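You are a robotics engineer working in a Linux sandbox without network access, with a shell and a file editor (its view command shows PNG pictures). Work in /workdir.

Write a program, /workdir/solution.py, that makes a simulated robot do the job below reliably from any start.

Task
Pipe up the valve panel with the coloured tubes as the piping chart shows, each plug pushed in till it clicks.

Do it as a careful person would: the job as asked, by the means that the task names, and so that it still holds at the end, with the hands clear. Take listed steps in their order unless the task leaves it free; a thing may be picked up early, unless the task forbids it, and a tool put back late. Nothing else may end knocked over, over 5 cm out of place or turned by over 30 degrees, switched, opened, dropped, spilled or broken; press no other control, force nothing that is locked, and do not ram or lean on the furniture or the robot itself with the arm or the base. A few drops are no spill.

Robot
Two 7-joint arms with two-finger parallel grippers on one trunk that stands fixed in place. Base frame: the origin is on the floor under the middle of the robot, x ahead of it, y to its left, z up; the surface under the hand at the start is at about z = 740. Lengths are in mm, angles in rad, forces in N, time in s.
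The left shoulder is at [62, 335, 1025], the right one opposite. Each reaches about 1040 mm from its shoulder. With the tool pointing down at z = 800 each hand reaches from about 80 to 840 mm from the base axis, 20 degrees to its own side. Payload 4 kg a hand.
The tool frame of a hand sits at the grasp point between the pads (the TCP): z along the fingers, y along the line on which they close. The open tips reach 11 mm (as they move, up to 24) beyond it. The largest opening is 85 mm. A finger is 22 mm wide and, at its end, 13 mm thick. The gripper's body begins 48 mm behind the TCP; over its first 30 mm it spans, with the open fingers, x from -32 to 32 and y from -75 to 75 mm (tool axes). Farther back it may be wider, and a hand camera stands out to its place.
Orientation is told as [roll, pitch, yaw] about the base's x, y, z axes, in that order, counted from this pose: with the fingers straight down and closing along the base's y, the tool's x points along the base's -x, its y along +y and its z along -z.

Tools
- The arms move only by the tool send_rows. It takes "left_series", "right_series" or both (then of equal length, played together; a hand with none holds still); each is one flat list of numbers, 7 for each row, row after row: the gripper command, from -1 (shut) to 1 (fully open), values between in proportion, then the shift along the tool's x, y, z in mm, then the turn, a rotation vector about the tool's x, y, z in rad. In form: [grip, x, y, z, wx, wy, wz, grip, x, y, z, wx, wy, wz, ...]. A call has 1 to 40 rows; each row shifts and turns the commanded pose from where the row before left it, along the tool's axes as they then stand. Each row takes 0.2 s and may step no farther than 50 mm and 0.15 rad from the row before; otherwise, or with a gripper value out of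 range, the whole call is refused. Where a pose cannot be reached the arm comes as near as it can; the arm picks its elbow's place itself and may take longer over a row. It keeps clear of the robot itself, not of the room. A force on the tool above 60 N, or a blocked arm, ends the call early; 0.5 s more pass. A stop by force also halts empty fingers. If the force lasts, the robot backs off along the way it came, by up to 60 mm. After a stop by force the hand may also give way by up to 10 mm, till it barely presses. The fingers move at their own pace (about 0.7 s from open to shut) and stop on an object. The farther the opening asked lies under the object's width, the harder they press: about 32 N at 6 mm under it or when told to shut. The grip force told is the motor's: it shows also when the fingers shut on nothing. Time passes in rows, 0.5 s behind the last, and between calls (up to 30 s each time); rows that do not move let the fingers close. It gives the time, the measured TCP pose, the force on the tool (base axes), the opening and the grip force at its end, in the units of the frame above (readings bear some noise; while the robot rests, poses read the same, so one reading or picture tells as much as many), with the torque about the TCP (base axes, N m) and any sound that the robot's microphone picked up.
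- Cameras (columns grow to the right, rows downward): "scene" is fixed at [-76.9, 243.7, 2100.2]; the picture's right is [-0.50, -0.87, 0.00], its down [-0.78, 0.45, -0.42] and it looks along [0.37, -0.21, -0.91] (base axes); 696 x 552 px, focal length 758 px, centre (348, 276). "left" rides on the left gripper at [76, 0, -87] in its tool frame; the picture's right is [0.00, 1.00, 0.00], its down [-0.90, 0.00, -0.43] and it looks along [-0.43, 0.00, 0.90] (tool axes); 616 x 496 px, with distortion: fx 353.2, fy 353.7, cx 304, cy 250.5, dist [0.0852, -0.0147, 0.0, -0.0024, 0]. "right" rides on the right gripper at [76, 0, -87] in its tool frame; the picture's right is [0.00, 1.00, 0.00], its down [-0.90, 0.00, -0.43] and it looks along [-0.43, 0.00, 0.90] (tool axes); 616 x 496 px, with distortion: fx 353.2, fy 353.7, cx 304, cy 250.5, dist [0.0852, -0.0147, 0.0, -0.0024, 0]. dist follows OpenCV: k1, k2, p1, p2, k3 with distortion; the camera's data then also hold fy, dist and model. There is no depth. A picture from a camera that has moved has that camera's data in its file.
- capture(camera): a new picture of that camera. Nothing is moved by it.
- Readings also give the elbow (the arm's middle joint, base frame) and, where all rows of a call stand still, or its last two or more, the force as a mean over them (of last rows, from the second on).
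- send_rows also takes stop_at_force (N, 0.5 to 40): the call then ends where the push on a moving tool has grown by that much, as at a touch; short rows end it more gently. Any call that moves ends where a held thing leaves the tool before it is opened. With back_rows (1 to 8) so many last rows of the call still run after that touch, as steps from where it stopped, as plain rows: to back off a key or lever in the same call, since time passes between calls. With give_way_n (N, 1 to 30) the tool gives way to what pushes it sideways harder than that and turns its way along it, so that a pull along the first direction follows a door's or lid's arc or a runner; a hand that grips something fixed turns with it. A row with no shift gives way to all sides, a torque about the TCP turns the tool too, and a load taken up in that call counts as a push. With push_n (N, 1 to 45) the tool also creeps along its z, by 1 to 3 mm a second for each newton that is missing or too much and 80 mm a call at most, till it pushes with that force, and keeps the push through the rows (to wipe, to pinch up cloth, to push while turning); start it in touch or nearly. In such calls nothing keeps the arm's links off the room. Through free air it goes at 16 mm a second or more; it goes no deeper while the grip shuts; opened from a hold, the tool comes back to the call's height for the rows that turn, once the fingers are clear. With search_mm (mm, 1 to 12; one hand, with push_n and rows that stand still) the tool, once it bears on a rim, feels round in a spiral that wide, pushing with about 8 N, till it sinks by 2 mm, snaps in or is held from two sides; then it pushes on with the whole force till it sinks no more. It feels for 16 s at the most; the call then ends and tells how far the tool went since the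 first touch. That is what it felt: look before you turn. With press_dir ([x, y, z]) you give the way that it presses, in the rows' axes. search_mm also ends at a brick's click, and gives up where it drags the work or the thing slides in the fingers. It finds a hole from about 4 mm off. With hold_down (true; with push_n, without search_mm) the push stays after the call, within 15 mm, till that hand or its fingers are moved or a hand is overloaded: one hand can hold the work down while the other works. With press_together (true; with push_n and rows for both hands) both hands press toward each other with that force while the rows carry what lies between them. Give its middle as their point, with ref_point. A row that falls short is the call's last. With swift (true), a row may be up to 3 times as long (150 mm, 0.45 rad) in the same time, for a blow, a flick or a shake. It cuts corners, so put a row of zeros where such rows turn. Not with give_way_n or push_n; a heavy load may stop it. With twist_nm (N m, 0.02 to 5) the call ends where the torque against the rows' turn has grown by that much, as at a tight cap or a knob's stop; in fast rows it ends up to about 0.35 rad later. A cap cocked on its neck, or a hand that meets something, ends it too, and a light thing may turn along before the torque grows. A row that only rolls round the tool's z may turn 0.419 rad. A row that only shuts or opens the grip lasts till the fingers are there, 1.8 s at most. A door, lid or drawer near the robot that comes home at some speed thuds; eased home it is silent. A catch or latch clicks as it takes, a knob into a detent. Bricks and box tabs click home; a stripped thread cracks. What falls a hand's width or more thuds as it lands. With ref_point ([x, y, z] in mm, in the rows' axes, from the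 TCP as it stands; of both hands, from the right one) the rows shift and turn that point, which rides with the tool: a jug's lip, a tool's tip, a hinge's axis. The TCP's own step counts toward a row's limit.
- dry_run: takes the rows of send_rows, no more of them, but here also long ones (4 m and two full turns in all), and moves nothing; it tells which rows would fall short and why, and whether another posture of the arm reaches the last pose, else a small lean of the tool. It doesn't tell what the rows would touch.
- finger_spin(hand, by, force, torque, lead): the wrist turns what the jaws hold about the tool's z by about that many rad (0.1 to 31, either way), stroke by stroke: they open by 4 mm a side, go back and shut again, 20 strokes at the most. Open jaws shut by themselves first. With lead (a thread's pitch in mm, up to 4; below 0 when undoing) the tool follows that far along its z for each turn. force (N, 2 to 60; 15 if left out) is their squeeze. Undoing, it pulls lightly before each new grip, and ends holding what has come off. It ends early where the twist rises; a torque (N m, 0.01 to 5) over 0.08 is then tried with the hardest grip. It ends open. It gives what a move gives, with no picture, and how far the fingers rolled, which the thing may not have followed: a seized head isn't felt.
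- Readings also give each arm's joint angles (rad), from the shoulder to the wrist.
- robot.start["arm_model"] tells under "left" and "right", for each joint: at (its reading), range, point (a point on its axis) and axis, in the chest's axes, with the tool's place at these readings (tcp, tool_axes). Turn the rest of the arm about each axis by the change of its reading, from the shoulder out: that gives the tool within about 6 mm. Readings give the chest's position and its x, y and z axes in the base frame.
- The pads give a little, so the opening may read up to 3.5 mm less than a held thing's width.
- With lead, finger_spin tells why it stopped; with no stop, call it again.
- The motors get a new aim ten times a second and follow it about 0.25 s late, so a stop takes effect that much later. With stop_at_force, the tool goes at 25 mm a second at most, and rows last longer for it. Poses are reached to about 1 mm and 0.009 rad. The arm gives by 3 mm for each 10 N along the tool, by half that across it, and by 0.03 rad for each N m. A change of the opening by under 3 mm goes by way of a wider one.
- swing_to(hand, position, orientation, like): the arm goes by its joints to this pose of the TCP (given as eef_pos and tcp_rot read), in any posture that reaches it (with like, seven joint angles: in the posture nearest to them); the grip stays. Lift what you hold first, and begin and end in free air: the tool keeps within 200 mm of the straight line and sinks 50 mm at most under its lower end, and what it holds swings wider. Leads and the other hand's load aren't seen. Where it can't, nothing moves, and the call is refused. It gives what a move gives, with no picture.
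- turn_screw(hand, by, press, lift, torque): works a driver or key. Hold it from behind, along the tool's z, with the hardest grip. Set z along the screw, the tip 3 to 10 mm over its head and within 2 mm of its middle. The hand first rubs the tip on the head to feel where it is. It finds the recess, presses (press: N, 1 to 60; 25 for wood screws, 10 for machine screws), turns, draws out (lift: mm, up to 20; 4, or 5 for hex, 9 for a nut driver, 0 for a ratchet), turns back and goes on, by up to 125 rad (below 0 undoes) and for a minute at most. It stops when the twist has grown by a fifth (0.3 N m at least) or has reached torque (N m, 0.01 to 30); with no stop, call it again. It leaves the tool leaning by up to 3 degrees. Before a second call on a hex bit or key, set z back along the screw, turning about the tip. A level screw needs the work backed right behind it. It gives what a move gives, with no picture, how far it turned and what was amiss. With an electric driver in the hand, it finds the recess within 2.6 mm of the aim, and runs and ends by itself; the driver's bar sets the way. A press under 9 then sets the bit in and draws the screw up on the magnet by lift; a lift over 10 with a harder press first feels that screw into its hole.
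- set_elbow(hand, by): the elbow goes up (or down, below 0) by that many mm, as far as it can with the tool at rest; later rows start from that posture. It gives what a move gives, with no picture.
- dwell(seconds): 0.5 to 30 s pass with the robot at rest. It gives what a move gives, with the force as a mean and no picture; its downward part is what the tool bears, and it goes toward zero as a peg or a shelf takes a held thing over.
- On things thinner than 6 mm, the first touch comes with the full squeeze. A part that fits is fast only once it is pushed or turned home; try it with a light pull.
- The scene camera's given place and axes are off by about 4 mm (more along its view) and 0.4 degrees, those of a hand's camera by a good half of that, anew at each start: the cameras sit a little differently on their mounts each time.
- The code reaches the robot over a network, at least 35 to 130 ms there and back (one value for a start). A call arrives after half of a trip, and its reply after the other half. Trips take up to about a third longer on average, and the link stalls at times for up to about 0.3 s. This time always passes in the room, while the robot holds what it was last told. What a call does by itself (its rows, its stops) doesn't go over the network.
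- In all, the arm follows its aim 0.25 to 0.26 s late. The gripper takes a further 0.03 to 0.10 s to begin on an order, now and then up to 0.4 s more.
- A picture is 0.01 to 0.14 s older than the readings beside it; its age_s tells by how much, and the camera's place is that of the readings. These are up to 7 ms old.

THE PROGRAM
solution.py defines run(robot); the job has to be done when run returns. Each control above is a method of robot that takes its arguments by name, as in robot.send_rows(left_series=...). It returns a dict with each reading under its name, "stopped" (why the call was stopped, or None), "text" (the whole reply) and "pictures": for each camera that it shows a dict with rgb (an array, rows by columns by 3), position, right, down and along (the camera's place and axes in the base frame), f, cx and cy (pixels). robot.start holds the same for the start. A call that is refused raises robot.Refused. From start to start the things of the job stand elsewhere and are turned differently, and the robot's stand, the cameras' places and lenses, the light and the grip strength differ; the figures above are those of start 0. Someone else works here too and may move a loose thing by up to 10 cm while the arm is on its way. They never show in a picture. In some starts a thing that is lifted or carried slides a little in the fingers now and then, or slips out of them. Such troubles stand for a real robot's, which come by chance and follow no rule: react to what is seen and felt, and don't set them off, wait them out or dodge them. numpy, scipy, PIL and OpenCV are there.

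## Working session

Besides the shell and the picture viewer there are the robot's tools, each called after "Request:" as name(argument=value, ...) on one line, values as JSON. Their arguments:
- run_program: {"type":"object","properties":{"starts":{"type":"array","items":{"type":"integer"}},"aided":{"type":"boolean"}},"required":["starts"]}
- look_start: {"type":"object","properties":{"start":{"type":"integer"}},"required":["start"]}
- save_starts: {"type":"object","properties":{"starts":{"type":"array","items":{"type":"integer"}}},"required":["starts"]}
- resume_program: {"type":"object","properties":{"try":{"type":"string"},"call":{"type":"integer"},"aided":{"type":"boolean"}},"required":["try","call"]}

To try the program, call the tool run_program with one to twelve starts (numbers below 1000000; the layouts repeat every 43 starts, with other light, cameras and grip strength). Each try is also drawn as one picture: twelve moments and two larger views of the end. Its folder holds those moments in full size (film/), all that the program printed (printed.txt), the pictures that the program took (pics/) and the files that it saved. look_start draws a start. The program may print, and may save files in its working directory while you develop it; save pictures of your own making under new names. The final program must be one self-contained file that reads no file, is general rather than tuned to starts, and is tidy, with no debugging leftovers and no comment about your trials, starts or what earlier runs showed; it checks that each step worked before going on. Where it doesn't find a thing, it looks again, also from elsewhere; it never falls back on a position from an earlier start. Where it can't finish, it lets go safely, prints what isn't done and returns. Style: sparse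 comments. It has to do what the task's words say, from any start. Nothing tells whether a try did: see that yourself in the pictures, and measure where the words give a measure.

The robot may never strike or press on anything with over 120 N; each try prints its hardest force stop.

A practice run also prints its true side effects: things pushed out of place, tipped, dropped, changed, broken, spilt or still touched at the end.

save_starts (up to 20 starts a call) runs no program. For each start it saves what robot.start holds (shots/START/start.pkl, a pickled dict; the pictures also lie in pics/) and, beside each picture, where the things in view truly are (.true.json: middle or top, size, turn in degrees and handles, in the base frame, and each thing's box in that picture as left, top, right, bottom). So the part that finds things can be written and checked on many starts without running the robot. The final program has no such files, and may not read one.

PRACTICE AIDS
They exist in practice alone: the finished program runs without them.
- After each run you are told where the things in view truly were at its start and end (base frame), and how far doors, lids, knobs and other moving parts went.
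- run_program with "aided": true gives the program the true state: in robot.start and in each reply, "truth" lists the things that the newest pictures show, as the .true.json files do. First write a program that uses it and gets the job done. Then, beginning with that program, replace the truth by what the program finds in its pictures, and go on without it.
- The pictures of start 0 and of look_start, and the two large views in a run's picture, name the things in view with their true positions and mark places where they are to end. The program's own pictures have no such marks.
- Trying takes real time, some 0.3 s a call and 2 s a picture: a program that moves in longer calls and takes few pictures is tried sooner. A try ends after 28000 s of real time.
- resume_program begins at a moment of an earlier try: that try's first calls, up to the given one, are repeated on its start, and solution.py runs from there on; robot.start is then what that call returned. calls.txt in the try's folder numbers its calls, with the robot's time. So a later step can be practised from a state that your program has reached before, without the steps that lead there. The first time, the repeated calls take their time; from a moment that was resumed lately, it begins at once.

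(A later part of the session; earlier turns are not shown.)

```bash
cd /workdir && wc -l dev/*.py solution.py && cat build.sh final.py && diff -r dev_050 dev | head -200
```

```text
   167 dev/core.py
    38 dev/dbg.py
    41 dev/e1.py
    26 dev/e2.py
    25 dev/inject.py
    23 dev/inject2.py
   845 dev/job.py
    31 dev/kink.py
    94 dev/panel.py
     6 dev/pin.py
    28 dev/pin2.py
    34 dev/pin3.py
   143 dev/plugs.py
    25 dev/sw.py
    13 dev/sw2.py
    60 dev/view.py
    46 dev/zone.py
  1347 solution.py
  2992 total
cd /workdir; cat dev/core.py dev/dbg.py dev/view.py dev/panel.py dev/plugs.py dev/job.py > solution.py; python3 -m py_compile solution.py
import re
src=''.join(open(f'/workdir/dev/{n}.py').read() for n in ('core','view','panel','plugs','job'))
src='\n'.join(l for l in src.split('\n') if not l.endswith('#D'))
src=src.replace("def view(self, hand, tag=''):","def view(self, hand):")
src=re.sub(r"(\.view\((?:\w+|'left'|'right')), '\w'\)",r"\1)",src)
open('/workdir/solution.py','w').write(src)
compile(src,'solution.py','exec')
assert not re.search(r"\b(log|cap|truly)\(",src)
diff -r dev_050/job.py dev/job.py
218c218
<         piped = left < (2.5 - min(np.flatnonzero(self.plugs[0]), default=99)) * PORT_PITCH + 45
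---
>         piped = (-245 < left) & (left < (2.5 - min(np.flatnonzero(self.plugs[0]), default=99)) * PORT_PITCH + 45)
351a352,383
>     def astride(self, yaw, tilt, roll):
>         """Tool axes astride something that lies toward yaw, tilted back along it and rolled away from the panel."""
>         return rotation(heading(yaw) * -roll * np.sign(np.sin(yaw - self.yaw))) @ leaning(yaw + np.pi, -tilt)
> 
>     def sweep_pose(self, middle, yaw):
>         """The most upright pose astride a lying plug that keeps off the panel, or None."""
>         body = np.r_[(middle - 3.5 * heading(yaw))[:2], TABLE_Z + 0.5]
>         poses = (holding(body + 23 * roll * UP, self.astride(yaw, 0, roll), [0, 0, 23.5]) for roll in (0, 0.1, 0.2, 0.27))
>         return next((pose for pose in poses if not self.meets_panel(pose, 3)), None)
> 
>     def sweep_clear(self, colour, middle, yaw):
>         """Slide a plug away from the panel between the left hand's open fingers; False if they cannot get at it."""
>         pose, away = self.sweep_pose(middle, yaw), np.sign(np.sin(yaw - self.yaw)) * heading(yaw + np.pi / 2)
>         if pose is None or abs(np.sin(yaw - self.yaw)) < 0.6:
>             return False
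>         shift = away * next((d for d in (55, 75) if not self.meets_panel(self.slant_pose(middle + (d - 25) * away, yaw))), 95)
>         self.arms.gap['left'] = 20
>         close = self.look_closely('left', [pose, (pose[0] + shift, pose[1])], middle, yaw)
>         if close is None:
>             return False
>         near = [self.sweep_pose(m, yaw) for m, _, _ in close.plugs(colour) if np.linalg.norm(m - middle) < 12]
>         if not near:
>             raise Setback('the plug is no longer where it lay')
>         self.descend('left', near[0] or pose)
>         p, axes = self.arms.pose('left')
>         log('pinch sweep', middle, round(np.degrees(yaw)), axes[2, 1], shift)  #D
>         self.arms.move(8, left=[(p + UP + shift, axes)])
>         self.view('left', 'w')  #D
>         p, axes = self.arms.pose('left')
>         self.move(25, left=[(p + 50 * UP, axes), (p + 170 * UP - 45 * heading(yaw), axes)])
>         return True
> 
363,364c395
<                 axes = rotation(heading(yaw) * -roll * np.sign(np.sin(yaw - self.yaw))) @ leaning(yaw + np.pi, -tilt)
<                 pose = holding(np.r_[point[:2], TABLE_Z + 0.5 + 7 * roll], axes, [-11, 0, 23.5])
---
>                 pose = holding(np.r_[point[:2], TABLE_Z + 0.5 + 7 * roll], self.astride(yaw, tilt, roll), [-11, 0, 23.5])
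405a437,439
>         hemmed = [(self.tried(m), m, yaw) for m, yaw, _ in table.plugs(colour) if self.meets_panel(self.slant_pose(m, yaw))]
>         if any(self.sweep_clear(colour, m, yaw) for tries, m, yaw in sorted(hemmed, key=lambda plug: (plug[0], -plug[1][1])) if not (tries and options)):
>             return
```

```bash
cd /workdir && cat dev/job.py
```

```text
# Tool frame, in a slanted grip: the pin's direction, the way square to it toward the wrist, and the plug's middle.
PIN = np.array([np.sin(SLANT), 0.0, np.cos(SLANT)])
BEHIND = np.array([np.cos(SLANT), 0.0, -np.sin(SLANT)])
TABLE_GRIP = np.array([1.3, 0.0, 27.2])
AIR_GRIP = np.array([4.8, 0.0, 25.4])
CAMERA = np.array([76.0, 0.0, -87.0])
FINGERTIP = np.array([11.0, 0.0, 24.0])
OPEN = 24.0
# The gripper's outline as (half width, half thickness, z), with the fingers at OPEN.
GRIPPER = ((26, 11, 24), (28, 12, -5), (45, 13, -28), (53, 15, -45), (67, 15, -70), (36, 34, -60), (40, 40, -130), (50, 50, -200))
PARK = {'left': (np.array([480.0, 330.0, 1080.0]), leaning(np.radians(-80), SLANT)),
        'right': (np.array([500.0, -420.0, 1080.0]), leaning(np.radians(-20), np.radians(25)))}
POSTURE = {'left': [-0.5, 0.4, 0, 1.8, -0.8, 1.3, -1.0], 'right': [0.3, 0.3, 0, 1.6, 0.3, 1.1, 1.9]}
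# Where each hand views the panel from: (ahead, left, height), (yaw, tilt).
SURVEY = {'left': [((10, 20, 130), (-270, -35)), ((-10, 60, 170), (-180, -25)), ((30, 110, 150), (-80, 30))],
          'right': [((20, -30, 200), (-90, -15)), ((-10, -30, 130), (-170, -35)), ((20, 0, 230), (-10, 0)), ((-20, 0, 115), (-10, 35))]}
# The valves from the left, and the piping chart's rows for ports 1 to 6.
VALVES = ['CUP L', 'CUP R', 'NEST', 'BLOW', 'LOCK', 'UNLOCK']
CHART = [('yellow', 'CUP R'), ('yellow', 'CUP L'), ('blue', 'BLOW'), ('blue', 'NEST'), ('red', 'LOCK'), ('red', 'UNLOCK')]
# How much farther a hand may lean to right its plug before its camera comes too low.
ASKEW = {'left': 0.2, 'right': 0.25}
LEFT_SHOULDER = np.array([62.0, 335.0])
ATTEMPTS = 12


class Setback(Exception):
    pass


def holding(middle, axes, grip):
    """The tool pose at which a plug gripped at grip (tool frame) has its middle at middle."""
    return middle - axes @ grip, axes


def beside(middle, axes, behind, above=0, aside=0):
    """The tool pose that stops short of taking a hanging plug by these distances."""
    return holding(middle + axes @ (behind * BEHIND - above * PIN - [0, aside, 0]), axes, AIR_GRIP)


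def raised(pose, height):
    return np.r_[pose[0][:2], max(pose[0][2], TABLE_Z + height)], pose[1]


def strain(middle, yaw):
    """How awkward a lying plug is for the left arm, with the wrist far out or in line with the forearm."""
    outward, pin = middle[:2] - LEFT_SHOULDER, heading(yaw)[:2]
    return max(0, np.linalg.norm(outward - 280 * pin) - 600) / 400 + 0.1 * (unit(outward) @ pin > 0.95)


def tube_clearance(axes, axis):
    """How far a hand that takes a leaning plug keeps its fingers and palm from the tube rising behind it."""
    x, y, z = (AIR_GRIP + (np.outer(np.arange(0, 120, 3), unit(UP + 0.2 * axis)) - 36 * axis) @ axes).T
    return min(np.max([-13 - x, 20 - abs(y), z - 26], 0).min(), np.maximum(-34 - x, z + 46).min() + 8)


def finger_mask(pose, middle):
    """A test for rays that meet a finger of the hand at pose before they get to middle."""
    def hidden(eye, rays):
        origin, d = (eye - pose[0]) @ pose[1], rays @ pose[1] + 1e-9
        hit = np.zeros(len(rays), bool)
        for side in (-1, 1):
            a, b = (([-11.5, 6.5 * side, -60] - origin) / d, ([11.5, 22 * side, 24.5] - origin) / d)
            enter, leave = np.minimum(a, b).max(1), np.maximum(a, b).min(1)
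            hit |= (enter < leave) & (enter < rays @ (middle - eye) + 3)
        return hit
    return hidden


def pin_mask(middle, axis):
    """A test for rays that pass a plug anywhere but beside its pin."""
    def hidden(eye, rays):
        return (eye - middle + (rays @ (middle - eye))[:, None] * rays) @ axis < BODY_FRONT + 3.5
    return hidden


class Job:
    def __init__(self, robot):
        self.robot = robot
        self.arms = Arms(robot)
        self.mount = {hand: np.zeros(6) for hand in OTHER}
        self.white = {hand: np.ones(3) for hand in OTHER}
        self.grip = {}
        self.pin = {}
        self.attempted = []
        self.pulled = 0
        self.plugs = np.full((2, 6), None)

    def view(self, hand, tag=''):
        return View(cap(self.arms, hand, tag, mount=self.mount[hand], white=self.white[hand], ports=getattr(self, 'ports', None), grip=dict(self.grip))['pictures'][hand], self.mount[hand], self.white[hand])  #D
        return View(self.robot.capture(camera=hand)['pictures'][hand], self.mount[hand], self.white[hand])

    def spot(self, ahead, left, height):
        """A point measured from the middle of the front row of ports, at the table."""
        middle = self.ports[0].mean(0)
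        return np.r_[middle[:2], TABLE_Z + height] + ahead * heading(self.yaw) + left * heading(self.yaw + np.pi / 2)

    def located(self, points):
        """The inverse of spot: ahead, left and height of the points."""
        return ((points - self.spot(0, 0, 0)) @ rotation(UP * self.yaw)).T

    def facing(self, yaw, tilt=45):
        return leaning(self.yaw + np.radians(yaw), np.radians(tilt))

    def holds(self, hand):
        return hand in self.grip and 10.5 < self.arms.opening(hand) < 17

    def check_grips(self):
        for hand in self.grip:
            if not self.holds(hand):
                raise Setback(f'the {hand} hand has no plug')

    def move(self, step=36.0, **paths):
        arrived = self.arms.move(step, **paths)
        self.check_grips()
        if not arrived:
            raise Setback('a move did not get there')

    def travel(self, hand, goal, ways=(), step=36.0):
        """Go to goal by the first way that is in reach, else by the joints; either way the wrist ends unflipped."""
        arms = self.arms
        for way in [*ways, []]:
            if arms.can_reach(**{hand: way + [goal]}):
                arms.move(step, **{hand: way + [goal]})
                break
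        if not arms.is_at(hand, *goal) or arms.state[hand + '_joint angles'][5] < 0:
            log('SWING t%.0f' % arms.state['clock'], hand, arms.state[hand + '_joint angles'])  #D
            arms.move(step, **{hand: [raised(arms.pose(hand), 320)]})
            arms.swing(hand, *goal, POSTURE[hand])
        return arms.is_at(hand, *goal)

    def take(self, hand, grip):
        self.arms.set_gap(hand, 0)
        self.grip[hand], self.pin[hand] = grip, PIN
        self.check_grips()

    def let_go(self, hand, back=45):
        self.grip.pop(hand, None)
        self.arms.set_gap(hand, max(OPEN, self.arms.gap[hand]))
        p, axes = self.arms.pose(hand)
        self.arms.move(18, **{hand: [(p - back * axes[:, 2], axes)]})

    def carrying(self, hand, middle, axes):
        """The pose near axes at which the hand's plug stands upright at middle."""
        return holding(middle, aligned(axes, self.pin[hand], -UP), self.grip[hand])

    def park(self, hand):
        p, axes = self.arms.pose(hand)
        outward = np.array([0, np.copysign(150, PARK[hand][0][1]), 0])
        ways = [[raised((p, axes), 290)], [raised((p, axes), 180), raised((p + outward, axes), 200), raised((p + outward, axes), 290)]]
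        if self.travel(hand, PARK[hand], ways) and abs(self.arms.state[hand + '_joint angles'][2]) > 0.75:
            # The shoulder winds up over many moves.
            self.arms.swing(hand, *PARK[hand], POSTURE[hand])
            log('SWING unwind', hand, self.arms.state[hand + '_joint angles'])  #D

    def unfold(self):
        arms = self.arms
        arms.gap = dict.fromkeys(OTHER, OPEN)
        arms.move(**{hand: [raised(arms.pose(hand), 360)] for hand in OTHER})
        for hand in ('right', 'left'):
            p, axes = PARK[hand]
            if not any(arms.swing(hand, p + shift, axes, POSTURE[hand]) for shift in ([0, 0, 0], [50, 0, 50], [-40, 0, 80])):
                raise Setback(f'the {hand} arm cannot get into its working posture')

    def look(self, p, axes):
        """A list with the left camera's view from as near this pose as its reach allows, empty if it cannot get there."""
        outward = p[:2] - LEFT_SHOULDER
        p = np.r_[LEFT_SHOULDER + outward * min(1, 635 / np.linalg.norm(outward)), p[2]]
        if not self.travel('left', (p, axes), [[raised(self.arms.pose('left'), 250)]]):
            return []
        self.arms.rest()
        return [self.view('left', 's')]

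    def search_panel(self, views):
        """Add views from above until the panel is found in them, and take that as its place."""
        for x, y, yaw, tilt in ((560, 50, -90, 0), (510, 0, -180, -20), (510, 130, -180, -20), (510, -130, -180, -20), (600, 0, -180, -20)):
            views += self.look(np.array([x, y, 1080.0]), leaning(*np.radians([yaw, tilt])))
            panel = find_panel(views, self.plugs.ravel()) if len(views) > 1 else None
            if panel is not None:
                return self.place_panel(panel)
        raise Setback('the valve panel is not in sight')

    def place_panel(self, panel):
        self.panel, self.ports, self.yaw = panel, port_grid(*panel), panel[2]

    def follow_panel(self):
        """Make sure that the panel still stands where it did, else find it anew."""
        views = self.look(self.spot(-20, 0, 340), self.facing(-180, -20))
        seen = [any(find_ring(view, port, 6) is not None for view in views) for port in self.ports[np.equal(self.plugs, None)]]
        log('FOLLOW', sum(seen), len(seen), self.plugs.ravel().tolist())  #D
        if np.mean(seen) < 0.5:
            self.search_panel(views)
            views += self.look(self.spot(-10, 60, 220), self.facing(-180, -25))
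            self.place_panel(fit_panel({'left': views, 'right': []}, self.panel, self.plugs.ravel(), self.mount)[0])
            log('SOUND MOVED', self.panel)  #D

    def survey(self):
        """Find the panel and measure it, together with both cameras' mounts, from several sides."""
        views = {hand: [] for hand in OTHER}
        self.search_panel(views['left'])
        for hand, poses in SURVEY.items():
            for spot, lean in poses:
                if self.arms.move(**{hand: [(self.spot(*spot), self.facing(*lean))]}):
                    self.arms.rest()
                    views[hand].append(self.view(hand, 's'))
            self.park(hand)
            if not views[hand]:
                raise Setback(f'the {hand} hand cannot view the panel')
        panel, self.mount = fit_panel(views, self.panel, self.plugs.ravel(), self.mount)
        self.place_panel(panel)
        self.white = {hand: white_of(views[hand], self.ports) for hand in OTHER}
        log('panel', panel, self.mount['left'] * [1, 1, 1, 57, 57, 57], self.mount['right'] * [1, 1, 1, 57, 57, 57], [len(v) for v in views.values()])  #D

    def meets_panel(self, pose, narrower=0.0):
        hull = np.array([[s * thick, t * (wide - narrower), z] for wide, thick, z in GRIPPER for s in (-1, 1) for t in (-1, 1)])
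        ahead, left, height = self.located(pose[0] + hull @ pose[1].T)
        piped = (-245 < left) & (left < (2.5 - min(np.flatnonzero(self.plugs[0]), default=99)) * PORT_PITCH + 45)
        plate = (abs(left) < 190) & (ahead > -42) & (height < 12)
        block = (abs(left) < 174) & (ahead > -33) & (height < 49)
        return np.any(plate | block | (piped & (ahead > -14) & (height < 125)))

    def scan_table(self, sideways):
        views = [view for left in sideways for view in self.look(self.spot(-148, left, 350), self.facing(-180, 0))]
        return self.map_table(views)

    def map_table(self, views):
        if not views:
            raise Setback('the table cannot be viewed')
        x, y, _ = self.spot(0, 0, 0)
        return TableMap(views, x - 350, x + 150, y - 450, y + 450)

    def pinned_side(self):
        """The side (1 for the left, -1 for the right) on which a tube runs in under a corner of the panel, else 0."""
        def lies(table, colour, ahead, left):
            spots = np.array([self.spot(a, b, 0) for a in ahead for b in left])
            return table.at(table.layers[colour], spots, np.zeros(len(spots)), [0], [0]).max() > 0.4

        front = self.scan_table([0])
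        for side in (1, -1):
            for colour in COLOURS:
                if lies(front, colour, [-38, -36], side * np.arange(60, 184)) and not lies(front, colour, range(-50, -30), [side * 183]):
                    end = self.map_table(self.look(self.spot(-20, 150 * side, 300), self.facing(-180, -20)))
                    if lies(end, colour, range(-35, 40), side * np.arange(204, 212)):
                        return side
        return 0

    def shift_panel(self, side, back):
        """Lift one end of the panel by its front block, jog it back by so much and set it down again."""
        arms, hand = self.arms, 'left' if side > 0 else 'right'
        block = self.spot(-7, 150 * side, 54), self.facing(-90, 0)
        self.park('left')
        arms.gap[hand] = 62
        if arms.move(**{hand: [raised(block, 200), raised(block, 90)]}) and arms.move(10, **{hand: [block]}):
            arms.set_gap(hand, 0)
            for _ in range(10):
                if arms.pose(hand)[0][2] < block[0][2] + 25 and arms.force(hand)[2] > -30:
                    arms.nudge(hand, 5 * UP, rows=3, rest=2)
            cap(arms, hand, 'x')  #D
            for _ in range(round(abs(back) / 8)):
                arms.nudge(hand, np.copysign(9, back) * heading(self.yaw), rows=3, rest=2)
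            log('SOUND JOG', back, arms.force(hand), self.located(arms.pose(hand)[0]), arms.opening(hand), arms.state[hand + '_wrist_torque'])  #D
            cap(arms, hand, 'x')  #D
            for _ in range(25):
                if arms.force(hand)[2] < -3:
                    arms.nudge(hand, -3 * UP, rest=3)
            log('SOUND LOWER', arms.force(hand), self.located(arms.pose(hand)[0]))  #D
            arms.set_gap(hand, 62)
        if not any(arms.move(20, **{hand: [raised(arms.pose(hand), 200)]}) for _ in range(3)):
            raise Setback('the hand does not come clear of the panel')
        arms.gap[hand] = OPEN
        self.park(hand)
        self.survey()

    def free_tube(self):
        """If a tube is caught under the panel, work that end backward until the tube lies clear."""
        side = self.pinned_side()
        home = self.spot(0, 150 * side, 0)
        for goal in (32, 48, 0, 32, 48):
            if not side or (goal == 0 and not self.pinned_side()):
                break
            self.shift_panel(side, goal + self.located(home)[0])

    def slant_pose(self, middle, yaw):
        return holding(np.r_[middle[:2], LYING_Z], leaning(yaw + np.pi, -SLANT), TABLE_GRIP)

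    def slant_cost(self, table, middle, yaw):
        """How badly the fingers would land beside a lying plug."""
        if self.meets_panel(self.slant_pose(middle, yaw)):
            return np.inf
        across = np.arange(10.5, 26, 1.5)
        return (table.cover('anything', middle, yaw, np.arange(-17, -4, 1.5), across)
                + 2 * table.cover('plugs', middle, yaw, np.arange(-25, 5, 2), across))

    def tried(self, point):
        return sum(np.linalg.norm((point - p)[:2]) < 20 for p in self.attempted)
< truncated lines 297-565 >
..., 'twist', round(np.degrees(angle_between(usual, axes))), 'off', round(np.degrees(np.arccos(min(1, axes @ PIN @ axis)))), 'clear', round(tube_clearance(axes, axis)), 'up', axes[2, 2])  #D
        if axes @ PIN @ axis < np.cos(0.12) and arms.can_reach(right=[beside(middle, aligned(axes, PIN, axis), 0)]):
            axes = aligned(axes, PIN, axis)
        self.move(15, right=[beside(middle, axes, 40), beside(middle, axes, 0)])
        self.take('right', AIR_GRIP)
        if max(angle_between(usual, axes), angle_between(over[1], arms.pose('left')[1])) > 0.5:
            self.move(25, left=[over], right=[beside(place, usual, 0, 30)])

    def lay_down(self, hand):
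        """Lay the hand's tube on the table in front of the panel."""
        def stroke(side, axes):
            middle = max(0, -0.7 * self.panel[1])
            return [(np.maximum(self.spot(-130, middle + left * side, height), [400, -400, 0]), axes) for left, height in ((-60, 270), (130, 60))]

        start, end = stroke(1, self.facing(-90, 10)) if hand == 'left' else stroke(-1, self.facing(-60, 10))
        if not (self.travel(hand, start, step=20) and self.arms.move(20, **{hand: [end]})):
            axes = self.arms.pose(hand)[1]
            side = np.sign(axes[1] @ PIN)
            if not self.arms.move(20, **{hand: stroke(side, axes)}):
                self.arms.move(20, **{hand: stroke(-side, axes)})
        p, axes = self.arms.pose(hand)
        self.attempted.append(p + axes @ AIR_GRIP)
        self.let_go(hand)
        self.park(hand)

    def port_yaw(self, hand, port):
        """The yaw at which a hand works on a port; the left one turns outward only as its reach demands."""
        if hand == 'left':
            return np.interp(np.linalg.norm(port[:2] - LEFT_SHOULDER), [850, 920], [-80, -58])
        return np.clip(np.degrees(np.arctan2(port[1] + 335, port[0] - 62)) - 45, -20, 0)

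    def watch_pose(self, hand, port):
        """Where a hand's camera sees the other hand's pin over this port from the side."""
        yaw, side = (-75, -25) if hand == 'left' else (self.port_yaw('right', port) + self.port_yaw('left', port) + 80, 40)
        axes = self.facing(yaw)
        return holding(port + 105 * UP - 138 * heading(self.yaw + np.radians(yaw)) + side * axes[:, 1], axes, AIR_GRIP)

    def track_panel(self, views, port):
        """Move the ports along if both cameras see the free rings around this one well off their places."""
        near = self.ports[np.equal(self.plugs, None) & (np.linalg.norm(self.ports - port, axis=2) < 120)]
        shifts = [[ring - p for p in near for ring in [find_ring(view, p, 16)] if ring is not None] for view in views]
        if all(shifts):
            first, second = (np.median(seen, 0) for seen in shifts)
            if np.linalg.norm(first + second) > max(7, 2.5 * np.linalg.norm(first - second)):
                self.ports += (first + second) / 2
                self.panel[:2] += (first + second)[:2] / 2
                log('SOUND DRIFT', first, second)  #D

    def centre(self, view, port):
        """Shift the view so that the port's ring (giving 2), or else its neighbours' (1), appear where they should."""
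        for certainty, ports in ((2, [port]), (1, self.ports[np.linalg.norm(self.ports - port, axis=2) < 120])):
            shifts = [ring - p for p in ports for ring in [find_ring(view, p)] if ring is not None]
            if shifts:
                self.shifts.append(np.median(shifts, 0)[:2].round(1).tolist() + [len(ports)])  #D
                view.eye = view.eye - np.median(shifts, 0)
                return certainty
        return 0

    def gauge(self, hand, colour, port, before):
        """Measure the plug in the hand against the port's ring with both cameras."""
        self.arms.rest()
        self.check_grips()
        p, axes = self.arms.pose(hand)
        grip, pin = self.grip[hand], self.pin[hand]
        self.shifts = []  #D
        views = [self.view(camera, 'g') for camera in (hand, OTHER[hand])]
        self.track_panel(views, port)
        if sum(self.centre(view, port) for view in views) < 2:
            self.fumbled = hand
            raise Setback('the port is not where it was')
        middle, axis = p + axes @ grip, axes @ pin
        hidden = finger_mask((p, axes), middle)
        sights = [PlugSight(views[0], colour, middle, axis, 10, hidden, weights=(0.3, 0.3)),
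                  PlugSight(views[1], colour, middle, axis, 10, hidden, before, weights=(1, 2))]

        def place(x):
            return middle + x[:3], axes @ rotation([0, x[3], 0]) @ pin

        found, lean, misfit = fit_plug(sights, lambda x: place(np.r_[x, 0]), np.full(3, 1.7))
        turned = min((fit_plug(sights, place, np.array([1.7, 1.7, 1.7, 0.15]), [0, 0, 0, turn]) for turn in (-0.3, 0.3)), key=lambda fit: fit[2])
        free = np.arctan2(*(turned[1] @ axes)[::2]) - SLANT  #D
        if turned[2] < 0.8 * misfit and sights[1].match(*turned[:2])[1] > 0.4:
            found, lean, _ = turned
        # Glare or a plug behind can distort the body's outline, so the pin alone settles the sideways place.
        sight = PlugSight(views[0], colour, found, lean, 2, pin_mask(found, lean), weights=(0, 1))
        coarse = found  #D
        found = fit_plug([sight], lambda x: (found + x[0] * axes[:, 1], lean), np.ones(1))[0]
        self.shifts.append(round(float((found - coarse) @ axes[:, 1]), 1))  #D
        tip, excess = found + PIN_TIP * lean, np.arctan2(*(lean @ axes)[::2]) - SLANT - ASKEW[hand]
        self.pin[hand] = rotation([0, -max(0, excess), 0]) @ (lean @ axes)
        self.grip[hand] = (tip - p) @ axes - PIN_TIP * self.pin[hand]
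        log('gauge tip', tip - port, 'grip', self.grip[hand], 'turn', round(np.degrees(free)), self.shifts, np.array([s.match(found, lean) for s in sights]).ravel(), truly(self.arms, found))  #D
        if not -0.9 < excess < 0.25:
            self.fumbled = hand
            raise Setback('the plug sits askew in the hand')
        return np.linalg.norm((tip - port)[:2]) + 25 * np.linalg.norm(pin - self.pin[hand])

    def depth(self, hand, port):
        p, axes = self.arms.pose(hand)
        return port[2] + PIN_TIP - (p + axes @ self.grip[hand])[2]

    def press(self, hand, port):
        """Push down step by step, yielding sideways, until the plug clicks or will go no farther."""
        arms = self.arms
        snaps = arms.heard('snap')
        clicked = False
        for _ in range(16):
            force = arms.force(hand)
            log('   tip', [0, 0, -round(float(self.depth(hand, port)), 1)])  #D
            if clicked or force[2] > 19 or (force[2] > 9 and self.depth(hand, port) < 4):
                break
            arms.nudge(hand, np.r_[0.5 * force[:2], -2.5], rest=3)
            self.check_grips()
            clicked = arms.heard('snap') > snaps
        if clicked:
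            arms.nudge(hand, np.r_[0.5 * force[:2], -2.0], rest=3)
        log('INSERT', hand, ['snap'] if clicked else [])  #D
        arms.nudge(hand, 0.7 * arms.force(hand), rest=2)
        if np.linalg.norm(arms.force(hand)) > 4:
            arms.nudge(hand, 0.5 * arms.force(hand), rest=2)
        return clicked

    def regrip(self, hand, port):
        """If the fingertips have met the block before the click, take the plug higher up; tell whether they had."""
        arms = self.arms
        p, axes = arms.pose(hand)
        if (p + axes @ FINGERTIP)[2] > port[2] + 2 or self.depth(hand, port) < 5:
            return False
        ahead, off = heading(lean_of(axes, hand)[0]), axes @ (self.grip[hand] - TABLE_GRIP)
        shift = np.clip(off[2] + 1, 3, 7) * UP + np.clip(off @ ahead + 1, 0, 5) * ahead
        log('SOUND REGRIP', self.grip[hand], shift)  #D
        arms.set_gap(hand, 22)
        arms.nudge(hand, shift, rows=2, rest=1)
        cap(arms, OTHER[hand], 'r')  #D
        self.take(hand, self.grip[hand] - shift @ axes)
        return True

    def insert(self, hand, colour, port, before):
        arms = self.arms
        axes = self.facing(self.port_yaw(hand, port))
        frame = rotation(UP * lean_of(axes, hand)[0])
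        for probe in ((0, 0), (0, 0), (3, 0), (-3, 0), (0, 2.5), (0, -2.5), (6, 0), (-6, 0)):
            self.move(20, **{hand: [self.carrying(hand, port + (PIN_TIP + 13) * UP, axes)]})
            for _ in range(3):
                error = self.gauge(hand, colour, port, before)
                self.move(**{hand: [self.carrying(hand, port + (PIN_TIP + 9) * UP, axes)]})
                if error < 2:
                    break
            arms.nudge(hand, frame @ [*probe, -9], rows=3, rest=3)
            for regrips in range(3):
                if self.press(hand, port):
                    return self.let_go(hand)
                if regrips == 2 or not self.regrip(hand, port):
                    break
            arms.nudge(hand, 25 * UP, rows=5)
            self.check_grips()
        self.fumbled = hand
        raise Setback('the plug does not click in')

    def bring(self, front, rear):
        """With a plug in each hand, bring the left one over the rear port and the right one to watch."""
        left, right = self.facing(self.port_yaw('left', rear)), self.facing(self.port_yaw('right', front))
        p, axes = self.arms.pose('right')
        high = np.r_[(p + axes @ self.grip['right'])[:2], TABLE_Z + 230]
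        watch = self.watch_pose('right', rear)
        self.move(25, left=[self.carrying('left', high + rear - front, left)],
                  right=[self.carrying('right', high - 25 * heading(self.yaw), right)])
        self.move(25, left=[self.carrying('left', rear + 184 * UP, left)], right=[raised(watch, 250)])
        self.move(25, left=[self.carrying('left', rear + 80 * UP, left)], right=[watch])

    def unplug(self, port):
        pose = holding(port + 7.5 * UP, self.facing(self.port_yaw('left', port)), TABLE_GRIP)
        outside = pose[0] - 50 * pose[1][:, 2], pose[1]
        self.park('left')
        self.arms.gap['left'] = 30
        self.move(left=[raised(outside, 290), outside])
        self.move(12, left=[pose])
        self.seated = False
        self.take('left', TABLE_GRIP)
        pops = self.arms.heard('pop')
        self.arms.nudge('left', 30 * UP, rows=8)
        self.pulled += self.arms.heard('pop') - pops
        self.seated = not self.holds('left') and self.arms.heard('pop') == pops
        self.check_grips()
        self.move(20, left=[raised(self.arms.pose('left'), 330)])

    def regroup(self, front, give_up):
        """After a setback: free the hands that have no good hold and get everything up into clear air."""
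        arms = self.arms
        if self.seated and self.holds('right') and (self.fumbled or give_up):
            arms.move(20, right=[raised(arms.pose('right'), 125)])
            arms.move(20, right=[self.carrying('right', front - 70 * heading(self.yaw) - 10 * UP, arms.pose('right')[1])])
            self.let_go('right')
        if all(map(self.holds, OTHER)):
            arms.move(25, **{hand: [raised(arms.pose(hand), 300)] for hand in OTHER})
            self.let_go(self.fumbled or 'right', 70)
        self.fumbled = None
        empty = [hand for hand in OTHER if not self.holds(hand)]
        for hand in empty:
            self.let_go(hand)
        for hand in empty:
            self.park(hand)
        for hand in filter(self.holds, OTHER):
            arms.move(20, **{hand: [raised(arms.pose(hand), 130 if self.seated else 320)]})
            if give_up or (hand == 'right' and not self.seated):
                self.lay_down(hand)

    def plug_rear(self, colour, front, rear, attempt):
        if 'left' not in self.grip:
            self.pick(colour)
        self.hand_over(colour, attempt)
        self.bring(front, rear)
        self.arms.rest()
        self.insert('left', colour, rear, self.view('right', 'b'))
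        self.seated = True
        p, axes = self.arms.pose('left')
        self.move(25, left=[(p - 60 * axes[:, 2], axes)])

    def plug_front(self, colour, front):
        self.move(25, right=[self.carrying('right', front + 90 * UP, self.facing(self.port_yaw('right', front)))])
        self.move(25, left=[self.watch_pose('left', front)])
        self.arms.rest()
        self.insert('right', colour, front, self.view('left', 'b'))
        p, axes = self.arms.pose('right')
        self.arms.move(right=[(p - 70 * axes[:, 2], axes)])
        self.view('right', 'd')  #D
        self.park('right')

    def connect(self, column):
        colour, valve = CHART[column][0], VALVES.index(CHART[column][1])
        self.seated, self.fumbled, self.attempted = False, None, []
        troubles = []
        for attempt in range(ATTEMPTS):
            try:
                self.plugs[1, valve] = colour if self.seated else None
                if not self.grip:
                    self.follow_panel()
                front, rear = self.ports[0, column], self.ports[1, valve]
                if self.seated and 'right' not in self.grip:
                    self.unplug(rear)
                if not self.seated:
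                    self.plugs[1, valve] = None
                    self.plug_rear(colour, front, rear, attempt)
                    self.plugs[1, valve] = colour
                self.plug_front(colour, front)
                self.plugs[0, column] = colour
                return
            except (Setback, self.robot.Refused) as setback:
                log('SETBACK t%.0f' % self.arms.state['clock'], setback, [self.arms.opening(h) for h in OTHER])  #D
                cap(self.arms, 'scene', 'x')  #D
                print(f'{colour} tube, attempt {attempt + 1}: {setback}')
                # The same trouble twice with one hold calls for a new hold.
                self.regroup(self.ports[0, column], str(setback) in troubles or len(troubles) == 2)
                troubles = troubles + [str(setback)] if self.grip else []
                if attempt >= 5 and self.arms.state['clock'] > 2200: raise Setback('debug time limit')  #D
        self.plugs[1, valve] = colour if self.seated else None


def run(robot):
    job = Job(robot)
    try:
        job.unfold()
        job.survey()
        job.free_tube()
        for column in sorted(range(6), key=lambda k: -VALVES.index(CHART[k][1])):
            log('=== TUBE', column + 1, CHART[column][0], 't%.0f' % job.arms.state['clock'])  #D
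            job.connect(column)
        job.park('left')
        job.arms.move(right=[(job.spot(-90, 0, 220), job.facing(0, 20))])  #D
        job.view('right', 'e')  #D
    except (Setback, robot.Refused) as setback:
        print(f'stopped: {setback}')
        for hand in list(job.grip):
            job.lay_down(hand)
    missing = [str(column + 1) for column in range(6) if not job.plugs[0, column]]
    if missing:
        print(f'not done: the tubes of ports {", ".join(missing)}')
    elif job.arms.heard('pop') > job.pulled:
        print('not done: a plug was heard to pop out again')
    else:
        print('all six tubes have clicked in at both ends')
```

```bash
cd /workdir && sed -n 295,570p dev/job.py; sh build.sh
```

```text
    def tried(self, point):
        return sum(np.linalg.norm((point - p)[:2]) < 20 for p in self.attempted)

    def look_closely(self, hand, poses, point, yaw):
        """Hover short of some poses on the table and map what lies around point; None if they are out of reach."""
        p, axes = poses[0]
        above = p + 70 * UP - 45 * heading(yaw)
        path = [(above + 100 * UP, axes), (above, axes)]
        if not self.arms.can_visit(hand, path + poses):
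            return None
        self.attempted.append(point)
        self.move(**{hand: path})
        self.arms.rest()
        return TableMap([self.view(hand, 'p')], point[0] - 70, point[0] + 70, point[1] - 70, point[1] + 70)

    def descend(self, hand, pose):
        """Bring the fingertips down until they touch the table."""
        p, axes = pose
        self.move(**{hand: [(p + 40 * UP, axes), (p + 14 * UP, axes)]})
        for _ in range(3):
            self.arms.nudge(hand, (p[2] - 4 - self.arms.pose(hand)[0][2]) * UP, rows=6, stop_at_force=2.5)
            height = self.arms.pose(hand)[0][2] - p[2]
            log('touch', height)  #D
            if height < 3:
                break
        if height > 7:
            raise Setback('the fingers came down on something')
        self.arms.nudge(hand, UP)

    def pick_plug(self, colour, middle, yaw):
        """Grip a lying plug at a slant, leaning back over its tube; False if it is out of reach."""
        self.arms.gap['left'] = OPEN
        table = self.look_closely('left', [self.slant_pose(middle, yaw)], middle, yaw)
        if table is None:
            return False
        near = [(m, y) for m, y, _ in table.plugs(colour) if np.linalg.norm(m - middle) < 20]
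        if not near:
            raise Setback('the plug is no longer where it lay')
        expected = yaw
        middle, yaw = min(near, key=lambda plug: np.linalg.norm(plug[0] - middle) + 20 * abs(wrap(plug[1] - expected)))
        if abs(wrap(yaw - expected)) > 0.5:
            self.move(left=[raised(self.arms.pose('left'), 300)])
            return self.tried(middle) % 2 == 1 and self.slant_cost(table, middle, yaw) < 0.4 and self.pick_plug(colour, middle, yaw)
        sight = PlugSight(table.views[0], colour, middle, heading(yaw), 5)
        middle, axis, _ = fit_plug([sight], lambda x: (middle + [x[0], x[1], 0], heading(yaw + x[2])), np.array([2, 2, 0.05]))
        yaw = np.arctan2(axis[1], axis[0])
        log('close', middle, np.degrees(yaw), np.array(sight.match(middle, axis)), 'cost', self.slant_cost(table, middle, yaw), truly(self.arms, middle))  #D
        if self.meets_panel(self.slant_pose(middle, yaw), 3):
            raise Setback('the plug lies too near the panel')
        self.descend('left', self.slant_pose(middle, yaw))
        self.take('left', TABLE_GRIP)
        # Straight up at first, so that any tube lying across this one slides off.
        p, axes = self.arms.pose('left')
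        path = [(p + 60 * UP, axes), (p + 170 * UP - 45 * axis, axes)]
        self.move(14, left=path if self.arms.can_reach(left=path) else path[:1])
        return True

    def astride(self, yaw, tilt, roll):
        """Tool axes astride something that lies toward yaw, tilted back along it and rolled away from the panel."""
        return rotation(heading(yaw) * -roll * np.sign(np.sin(yaw - self.yaw))) @ leaning(yaw + np.pi, -tilt)

    def sweep_pose(self, middle, yaw):
        """The most upright pose astride a lying plug that keeps off the panel, or None."""
        body = np.r_[(middle - 3.5 * heading(yaw))[:2], TABLE_Z + 0.5]
        poses = (holding(body + 23 * roll * UP, self.astride(yaw, 0, roll), [0, 0, 23.5]) for roll in (0, 0.1, 0.2, 0.27))
        return next((pose for pose in poses if not self.meets_panel(pose, 3)), None)

    def sweep_clear(self, colour, middle, yaw):
        """Slide a plug away from the panel between the left hand's open fingers; False if they cannot get at it."""
        pose, away = self.sweep_pose(middle, yaw), np.sign(np.sin(yaw - self.yaw)) * heading(yaw + np.pi / 2)
        if pose is None or abs(np.sin(yaw - self.yaw)) < 0.6:
            return False
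        shift = away * next((d for d in (55, 75) if not self.meets_panel(self.slant_pose(middle + (d - 25) * away, yaw))), 95)
        self.arms.gap['left'] = 20
        close = self.look_closely('left', [pose, (pose[0] + shift, pose[1])], middle, yaw)
        if close is None:
            return False
        near = [self.sweep_pose(m, yaw) for m, _, _ in close.plugs(colour) if np.linalg.norm(m - middle) < 12]
        if not near:
            raise Setback('the plug is no longer where it lay')
        self.descend('left', near[0] or pose)
        p, axes = self.arms.pose('left')
        log('pinch sweep', middle, round(np.degrees(yaw)), axes[2, 1], shift)  #D
        self.arms.move(8, left=[(p + UP + shift, axes)])
        self.view('left', 'w')  #D
        p, axes = self.arms.pose('left')
        self.move(25, left=[(p + 50 * UP, axes), (p + 170 * UP - 45 * heading(yaw), axes)])
        return True

    def pinches(self, table, colour, course=None):
        """Places to pinch a lying tube, best first, each as (point, yaw toward the near plug or along course, tool pose)."""
        plugs = table.plugs(colour)
        options = []
        for point, yaw in table.strands(colour):
            behind = [(np.linalg.norm(m - point), pin) for m, pin, _ in plugs if (m - point) @ heading(pin) > 0.9 * np.linalg.norm(m - point)]
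            distance, toward = min(behind, default=(130, np.copysign(np.pi / 2, point[1] + 150)))
            yaw += np.pi * (np.cos(yaw - (toward if course is None else course)) < 0)
            cost = (table.cover('anything', point, yaw, np.arange(-16, 10, 2), np.arange(5, 22, 1.5))
                    + abs(min(distance, 130) - 40) / 1500 + max(0, -150 - point[1]) / 3000 + 0.03 * self.tried(point))
            for tilt, roll in ((0.5, 0), (0.25, 0), (0.25, 0.2)):
                pose = holding(np.r_[point[:2], TABLE_Z + 0.5 + 7 * roll], self.astride(yaw, tilt, roll), [-11, 0, 23.5])
                if not self.meets_panel(pose, 5):
                    options.append((cost + roll / 10, point, yaw, pose))
                    break
        return [option[1:] for option in sorted(options, key=lambda option: option[0])]

    def clear_shift(self, table, point, yaw, pose):
        """The shift that takes the plug ahead of a pinch to a free place that suits the left hand."""
        def cost(shift):
            if any(self.meets_panel((pose[0] + part * shift, pose[1]), 5) for part in (0.3, 0.6, 1)):
                return np.inf
            middle = point + 40 * heading(yaw) + shift
            ahead, left, _ = self.located(middle)
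            return (min(self.slant_cost(table, middle + 12 * heading(self.yaw), yaw), 1) + min(self.slant_cost(table, middle, yaw), 1)
                    + table.cover('anything', middle, yaw, np.arange(-45, 26, 3), np.arange(0, 30, 2)) + strain(middle, yaw)
                    + np.linalg.norm(shift) / 2000 + (max(0, -230 - ahead) + max(0, abs(left) - 220)) / 200)

        return min((a * heading(yaw) + b * heading(yaw + np.pi / 2) for a in range(-20, 241, 20) for b in range(-120, 121, 10)), key=cost)

    def drag_clear(self, hand, colour, point, yaw, pose, shift):
        """Pinch a tube behind its plug and set that end down elsewhere; False if it is out of reach."""
        arms = self.arms
        arms.gap[hand] = 14
        close = self.look_closely(hand, [pose, (pose[0] + shift, pose[1])], point, yaw)
        if close is None:
            return False
        near = [pinch for pinch in self.pinches(close, colour, yaw) if np.linalg.norm(pinch[0] - point) < 12 and np.cos(pinch[1] - yaw) > 0.85]
        if not near:
            raise Setback('the tube is no longer where it lay')
        self.descend(hand, near[0][2])
        arms.set_gap(hand, 0)
        log('pinch', hand, point, arms.opening(hand), 'shift', shift)  #D
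        p, axes = arms.pose(hand)
        arms.move(12, **{hand: [(p + 25 * UP + 0.1 * shift, axes), (p + 25 * UP + shift, axes), (p + 4 * UP + shift, axes)]})
        arms.set_gap(hand, 14)
        p, axes = arms.pose(hand)
        self.move(25, **{hand: [(p + 50 * UP, axes), (p + 170 * UP - 45 * heading(yaw), axes)]})
        return True

    def make_room(self, colour, table):
        """Drag a tube whose plugs are hemmed in or out of the left hand's reach into the open."""
        options = self.pinches(table, colour)
        hemmed = [(self.tried(m), m, yaw) for m, yaw, _ in table.plugs(colour) if self.meets_panel(self.slant_pose(m, yaw))]
        if any(self.sweep_clear(colour, m, yaw) for tries, m, yaw in sorted(hemmed, key=lambda plug: (plug[0], -plug[1][1])) if not (tries and options)):
            return
        while options:
            drag = colour, *options[0], self.clear_shift(table, *options[0])
            if self.drag_clear('left', *drag):
                return
            self.park('left')
            if self.drag_clear('right', *drag):
                return self.park('right')
            options = [option for option in options if np.linalg.norm(option[0] - options[0][0]) > 20]

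    def pick(self, colour):
        """Lift a tube of this colour by one of its plugs with the left hand."""
        sideways = [0]
        for limit in (0.05, 0.12, 0.15, 0.2, 0.4):
            table = self.scan_table(sideways)
            plugs = [(self.slant_cost(table, m, yaw) + 0.03 * self.tried(m), m, yaw) for m, yaw, _ in table.plugs(colour)]
            plugs.sort(key=lambda plug: plug[0] + 0.03 * table.burden(colour, *plug[1:]) + 0.15 * strain(*plug[1:]) - 0.005 * np.sin(plug[2]))
            log('plugs', *[[round(float(c), 2), round(float(table.burden(colour, m, yaw)), 1), *np.r_[m[:2], np.degrees(yaw)].round().astype(int).tolist()] for c, m, yaw in plugs])  #D
            if any(self.pick_plug(colour, m, yaw) for cost, m, yaw in plugs if cost < limit):
                return
            if len(sideways) > 1 and limit < 0.4:
                self.make_room(colour, table)
            sideways = [130, -130]
        raise Setback(f'no {colour} tube can be picked up')

    def find_hanging(self, colour, views, around, span):
        """The middle and axis of the plug that hangs near around, or None."""
        volume = around + np.mgrid[-span[0]:span[0]:3, -span[0]:span[0]:3, -span[1]:span[1]:3].reshape(3, -1).T
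        volume = volume[(volume[:, 2] > TABLE_Z + 30) & (self.located(volume)[0] < -25)]
        score = 1
        for view in views:
            size = 4 * view.focal[0] / np.linalg.norm(around - view.eye)
            score = score * view.sample(ndimage.gaussian_filter(view.likeness(colour), size), volume)
        blob = volume[score.argmax()]
        sights = [PlugSight(view, colour, blob, np.zeros(3), 21) for view in views]
        guesses = [-UP] + [rotation(heading(angle) * tilt) @ -UP for tilt in (0.6, 1.2) for angle in np.arange(8) * np.pi / 4]
        guesses.sort(key=lambda a: sum(np.sum(sight.misfit(blob + 3.5 * a, a, 1.5) ** 2) for sight in sights))
        fits = [fit_plug(sights, lambda x: (blob + 3.5 * lean + x[:3], unit(lean + x[3:])), np.repeat([5, 0.2], 3)) for lean in guesses[:3]]
        middle, axis, _ = min(fits, key=lambda fit: fit[2])
        body, pin = np.array([sight.match(middle, axis) for sight in sights]).T
        log('hanging', middle, 'tilt', round(np.degrees(np.arccos(-axis[2]))), body, pin, truly(self.arms, middle))  #D
        unblocked = all(sight.paint.sum() < 0.5 * len(sight.paint) for sight in sights)
        return (middle, axis) if unblocked and body.mean() > 0.55 and (pin.max() > 0.3 or body.min() > 0.7) else None

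    def settled_plug(self, colour, around, span):
        """Wait until the hanging plug has stopped swinging; its middle, its axis and the views of it."""
        last, misses = None, 0
        for _ in range(16):
            self.arms.rest(0.5 if last is None else 1.1)
            self.check_grips()
            views = [self.view(hand, 'h') for hand in OTHER]
            plug = self.find_hanging(colour, views, around, span)
            misses += plug is None
            if misses > 4:
                break
            if plug and last and np.linalg.norm(plug[0] - last[0]) < 2 and plug[1] @ last[1] > np.cos(0.15):
                return (*plug, views)
            last = plug
        raise Setback('no plug hangs still under the hand')

    def best_grasp(self, middle, axis, usual):
        """How awkward it is for the right hand to take a leaning plug, and the axes at which it does that best."""
        def cost(axes):
            return angle_between(usual, axes) + max(0, 2 - tube_clearance(axes, axis)) / 15 + max(0, axes[2, 2] + 0.4)

        options = [rotation(axis * angle) @ aligned(usual, PIN, axis) for angle in np.radians(np.arange(-120, 121, 10))]
        for axes in sorted(options, key=cost):
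            ahead, left, up = axes[:, 2] @ rotation(UP * self.yaw)
            path = [beside(middle, axes, 50, 15), beside(middle, axes, 0)]
            if (-0.86 < up < -0.03 and -1.1 < np.arctan2(left, ahead) < 0.8 and angle_between(usual, axes) < 2.1
                    and min((p + axes @ CAMERA)[2] for p, _ in path) > TABLE_Z + 65
                    and not self.meets_panel(path[1]) and self.arms.can_visit('right', path)):
                return cost(axes), axes
        return np.inf, usual

    def presenting(self, middle, axis, place, usual):
        """The left hand's pose at which its hanging plug is near place and leans a way that the right can take."""
        p, axes = self.arms.pose('left')
        yaw, options = np.degrees(lean_of(axes, 'left')[0] - self.yaw), []
        for turn in range(-125, 126, 25) if axis[2] > -np.cos(0.4) else ():
            spin = rotation(UP * np.radians(turn))
            pose = place + spin @ (p - middle), spin @ axes
            if not turn or (-175 < yaw + turn < -45 and self.arms.can_reach(left=[pose])):
                options.append((min(self.best_grasp(place, spin @ axis, usual)[0], 9) + 0.4 * (turn != 0) + abs(turn) / 500, pose))
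                log('TURN tilt', round(np.degrees(np.arccos(-axis[2]))), 'az', round(np.degrees(np.arctan2(axis[1], axis[0]) - self.yaw)), 'yaw', round(yaw), turn, round(options[-1][0], 1))  #D
        return min(options, key=lambda option: option[0])[1] if options else (place + p - middle, axes)

    def hold_out(self, pose):
        p, axes = self.arms.pose('left')
        top = raised((self.spot(-150, 0.4 * (p - self.spot(0, 0, 0))[1], 0), axes), 330)[0]
        turn = max(lean_of(axes, 'left')[0], -np.pi)
        if not self.travel('left', pose, [[(top, leaning(turn, lean))] for lean in (0, -0.3, 0.3) if p[2] < TABLE_Z + 280], 22):
            self.lay_down('left')
            raise Setback('the tube cannot be held out')
        self.check_grips()

    def hand_over(self, colour, attempt):
        """The left hand lets the tube's free end hang, and the right hand takes that plug in the air."""
        arms = self.arms
        yaw, usual = -80 - 10 * (attempt % 2), self.facing((0, -15, 10)[attempt % 3])
        place = np.maximum(self.spot(-110, 60, 105), [410, 50, 0]) + [0, 25 * (attempt % 2), 0]
        over = holding(place + 195 * UP - 50 * heading(self.yaw + np.radians(yaw)), self.facing(yaw, 33), self.grip['left'])
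        self.hold_out(over)
        arms.gap['right'] = 85
        self.move(right=[beside(place, usual, 90, 55, 15)])
        arms.rest(1)
        middle, axis = (self.find_hanging(colour, [self.view(hand, 'h') for hand in OTHER], place, (70, 70))
                        or self.settled_plug(colour, place, (100, 100))[:2])
        place[2] += 40 * (axis[2] > -np.cos(0.85))
        for _ in range(3):
            pose = self.presenting(middle, axis, place, usual)
            if np.linalg.norm(middle - place) < 35 and angle_between(pose[1], arms.pose('left')[1]) < 0.1:
                break
            self.move(12, left=[pose])
            middle, axis, _ = self.settled_plug(colour, place, (50, 50))
        # A view from aside and one from the front together show which way the plug leans.
        self.move(right=[beside(middle, usual, 50, 48, 60)])
        middle, axis, views = self.settled_plug(colour, middle, (45, 20))
        cost, axes = (0, usual) if axis[2] < -np.cos(0.12) else self.best_grasp(middle, axis, usual)
        if cost == np.inf and axis[2] > -np.cos(0.5):
            raise Setback('the hanging plug leans the wrong way')
        arms.gap['right'] = 44
        self.move(right=[beside(middle, axes, 50, 15)])
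        arms.rest()
        middle, axis = (self.find_hanging(colour, views + [self.view('right', 'f')], middle, (12, 12))
                        or self.settled_plug(colour, middle, (40, 20))[:2])
        log('GRASP tilt', round(np.degrees(np.arccos(-axis[2]))), 'twist', round(np.degrees(angle_between(usual, axes))), 'off', round(np.degrees(np.arccos(min(1, axes @ PIN @ axis)))), 'clear', round(tube_clearance(axes, axis)), 'up', axes[2, 2])  #D
        if axes @ PIN @ axis < np.cos(0.12) and arms.can_reach(right=[beside(middle, aligned(axes, PIN, axis), 0)]):
            axes = aligned(axes, PIN, axis)
        self.move(15, right=[beside(middle, axes, 40), beside(middle, axes, 0)])
        self.take('right', AIR_GRIP)
        if max(angle_between(usual, axes), angle_between(over[1], arms.pose('left')[1])) > 0.5:
```

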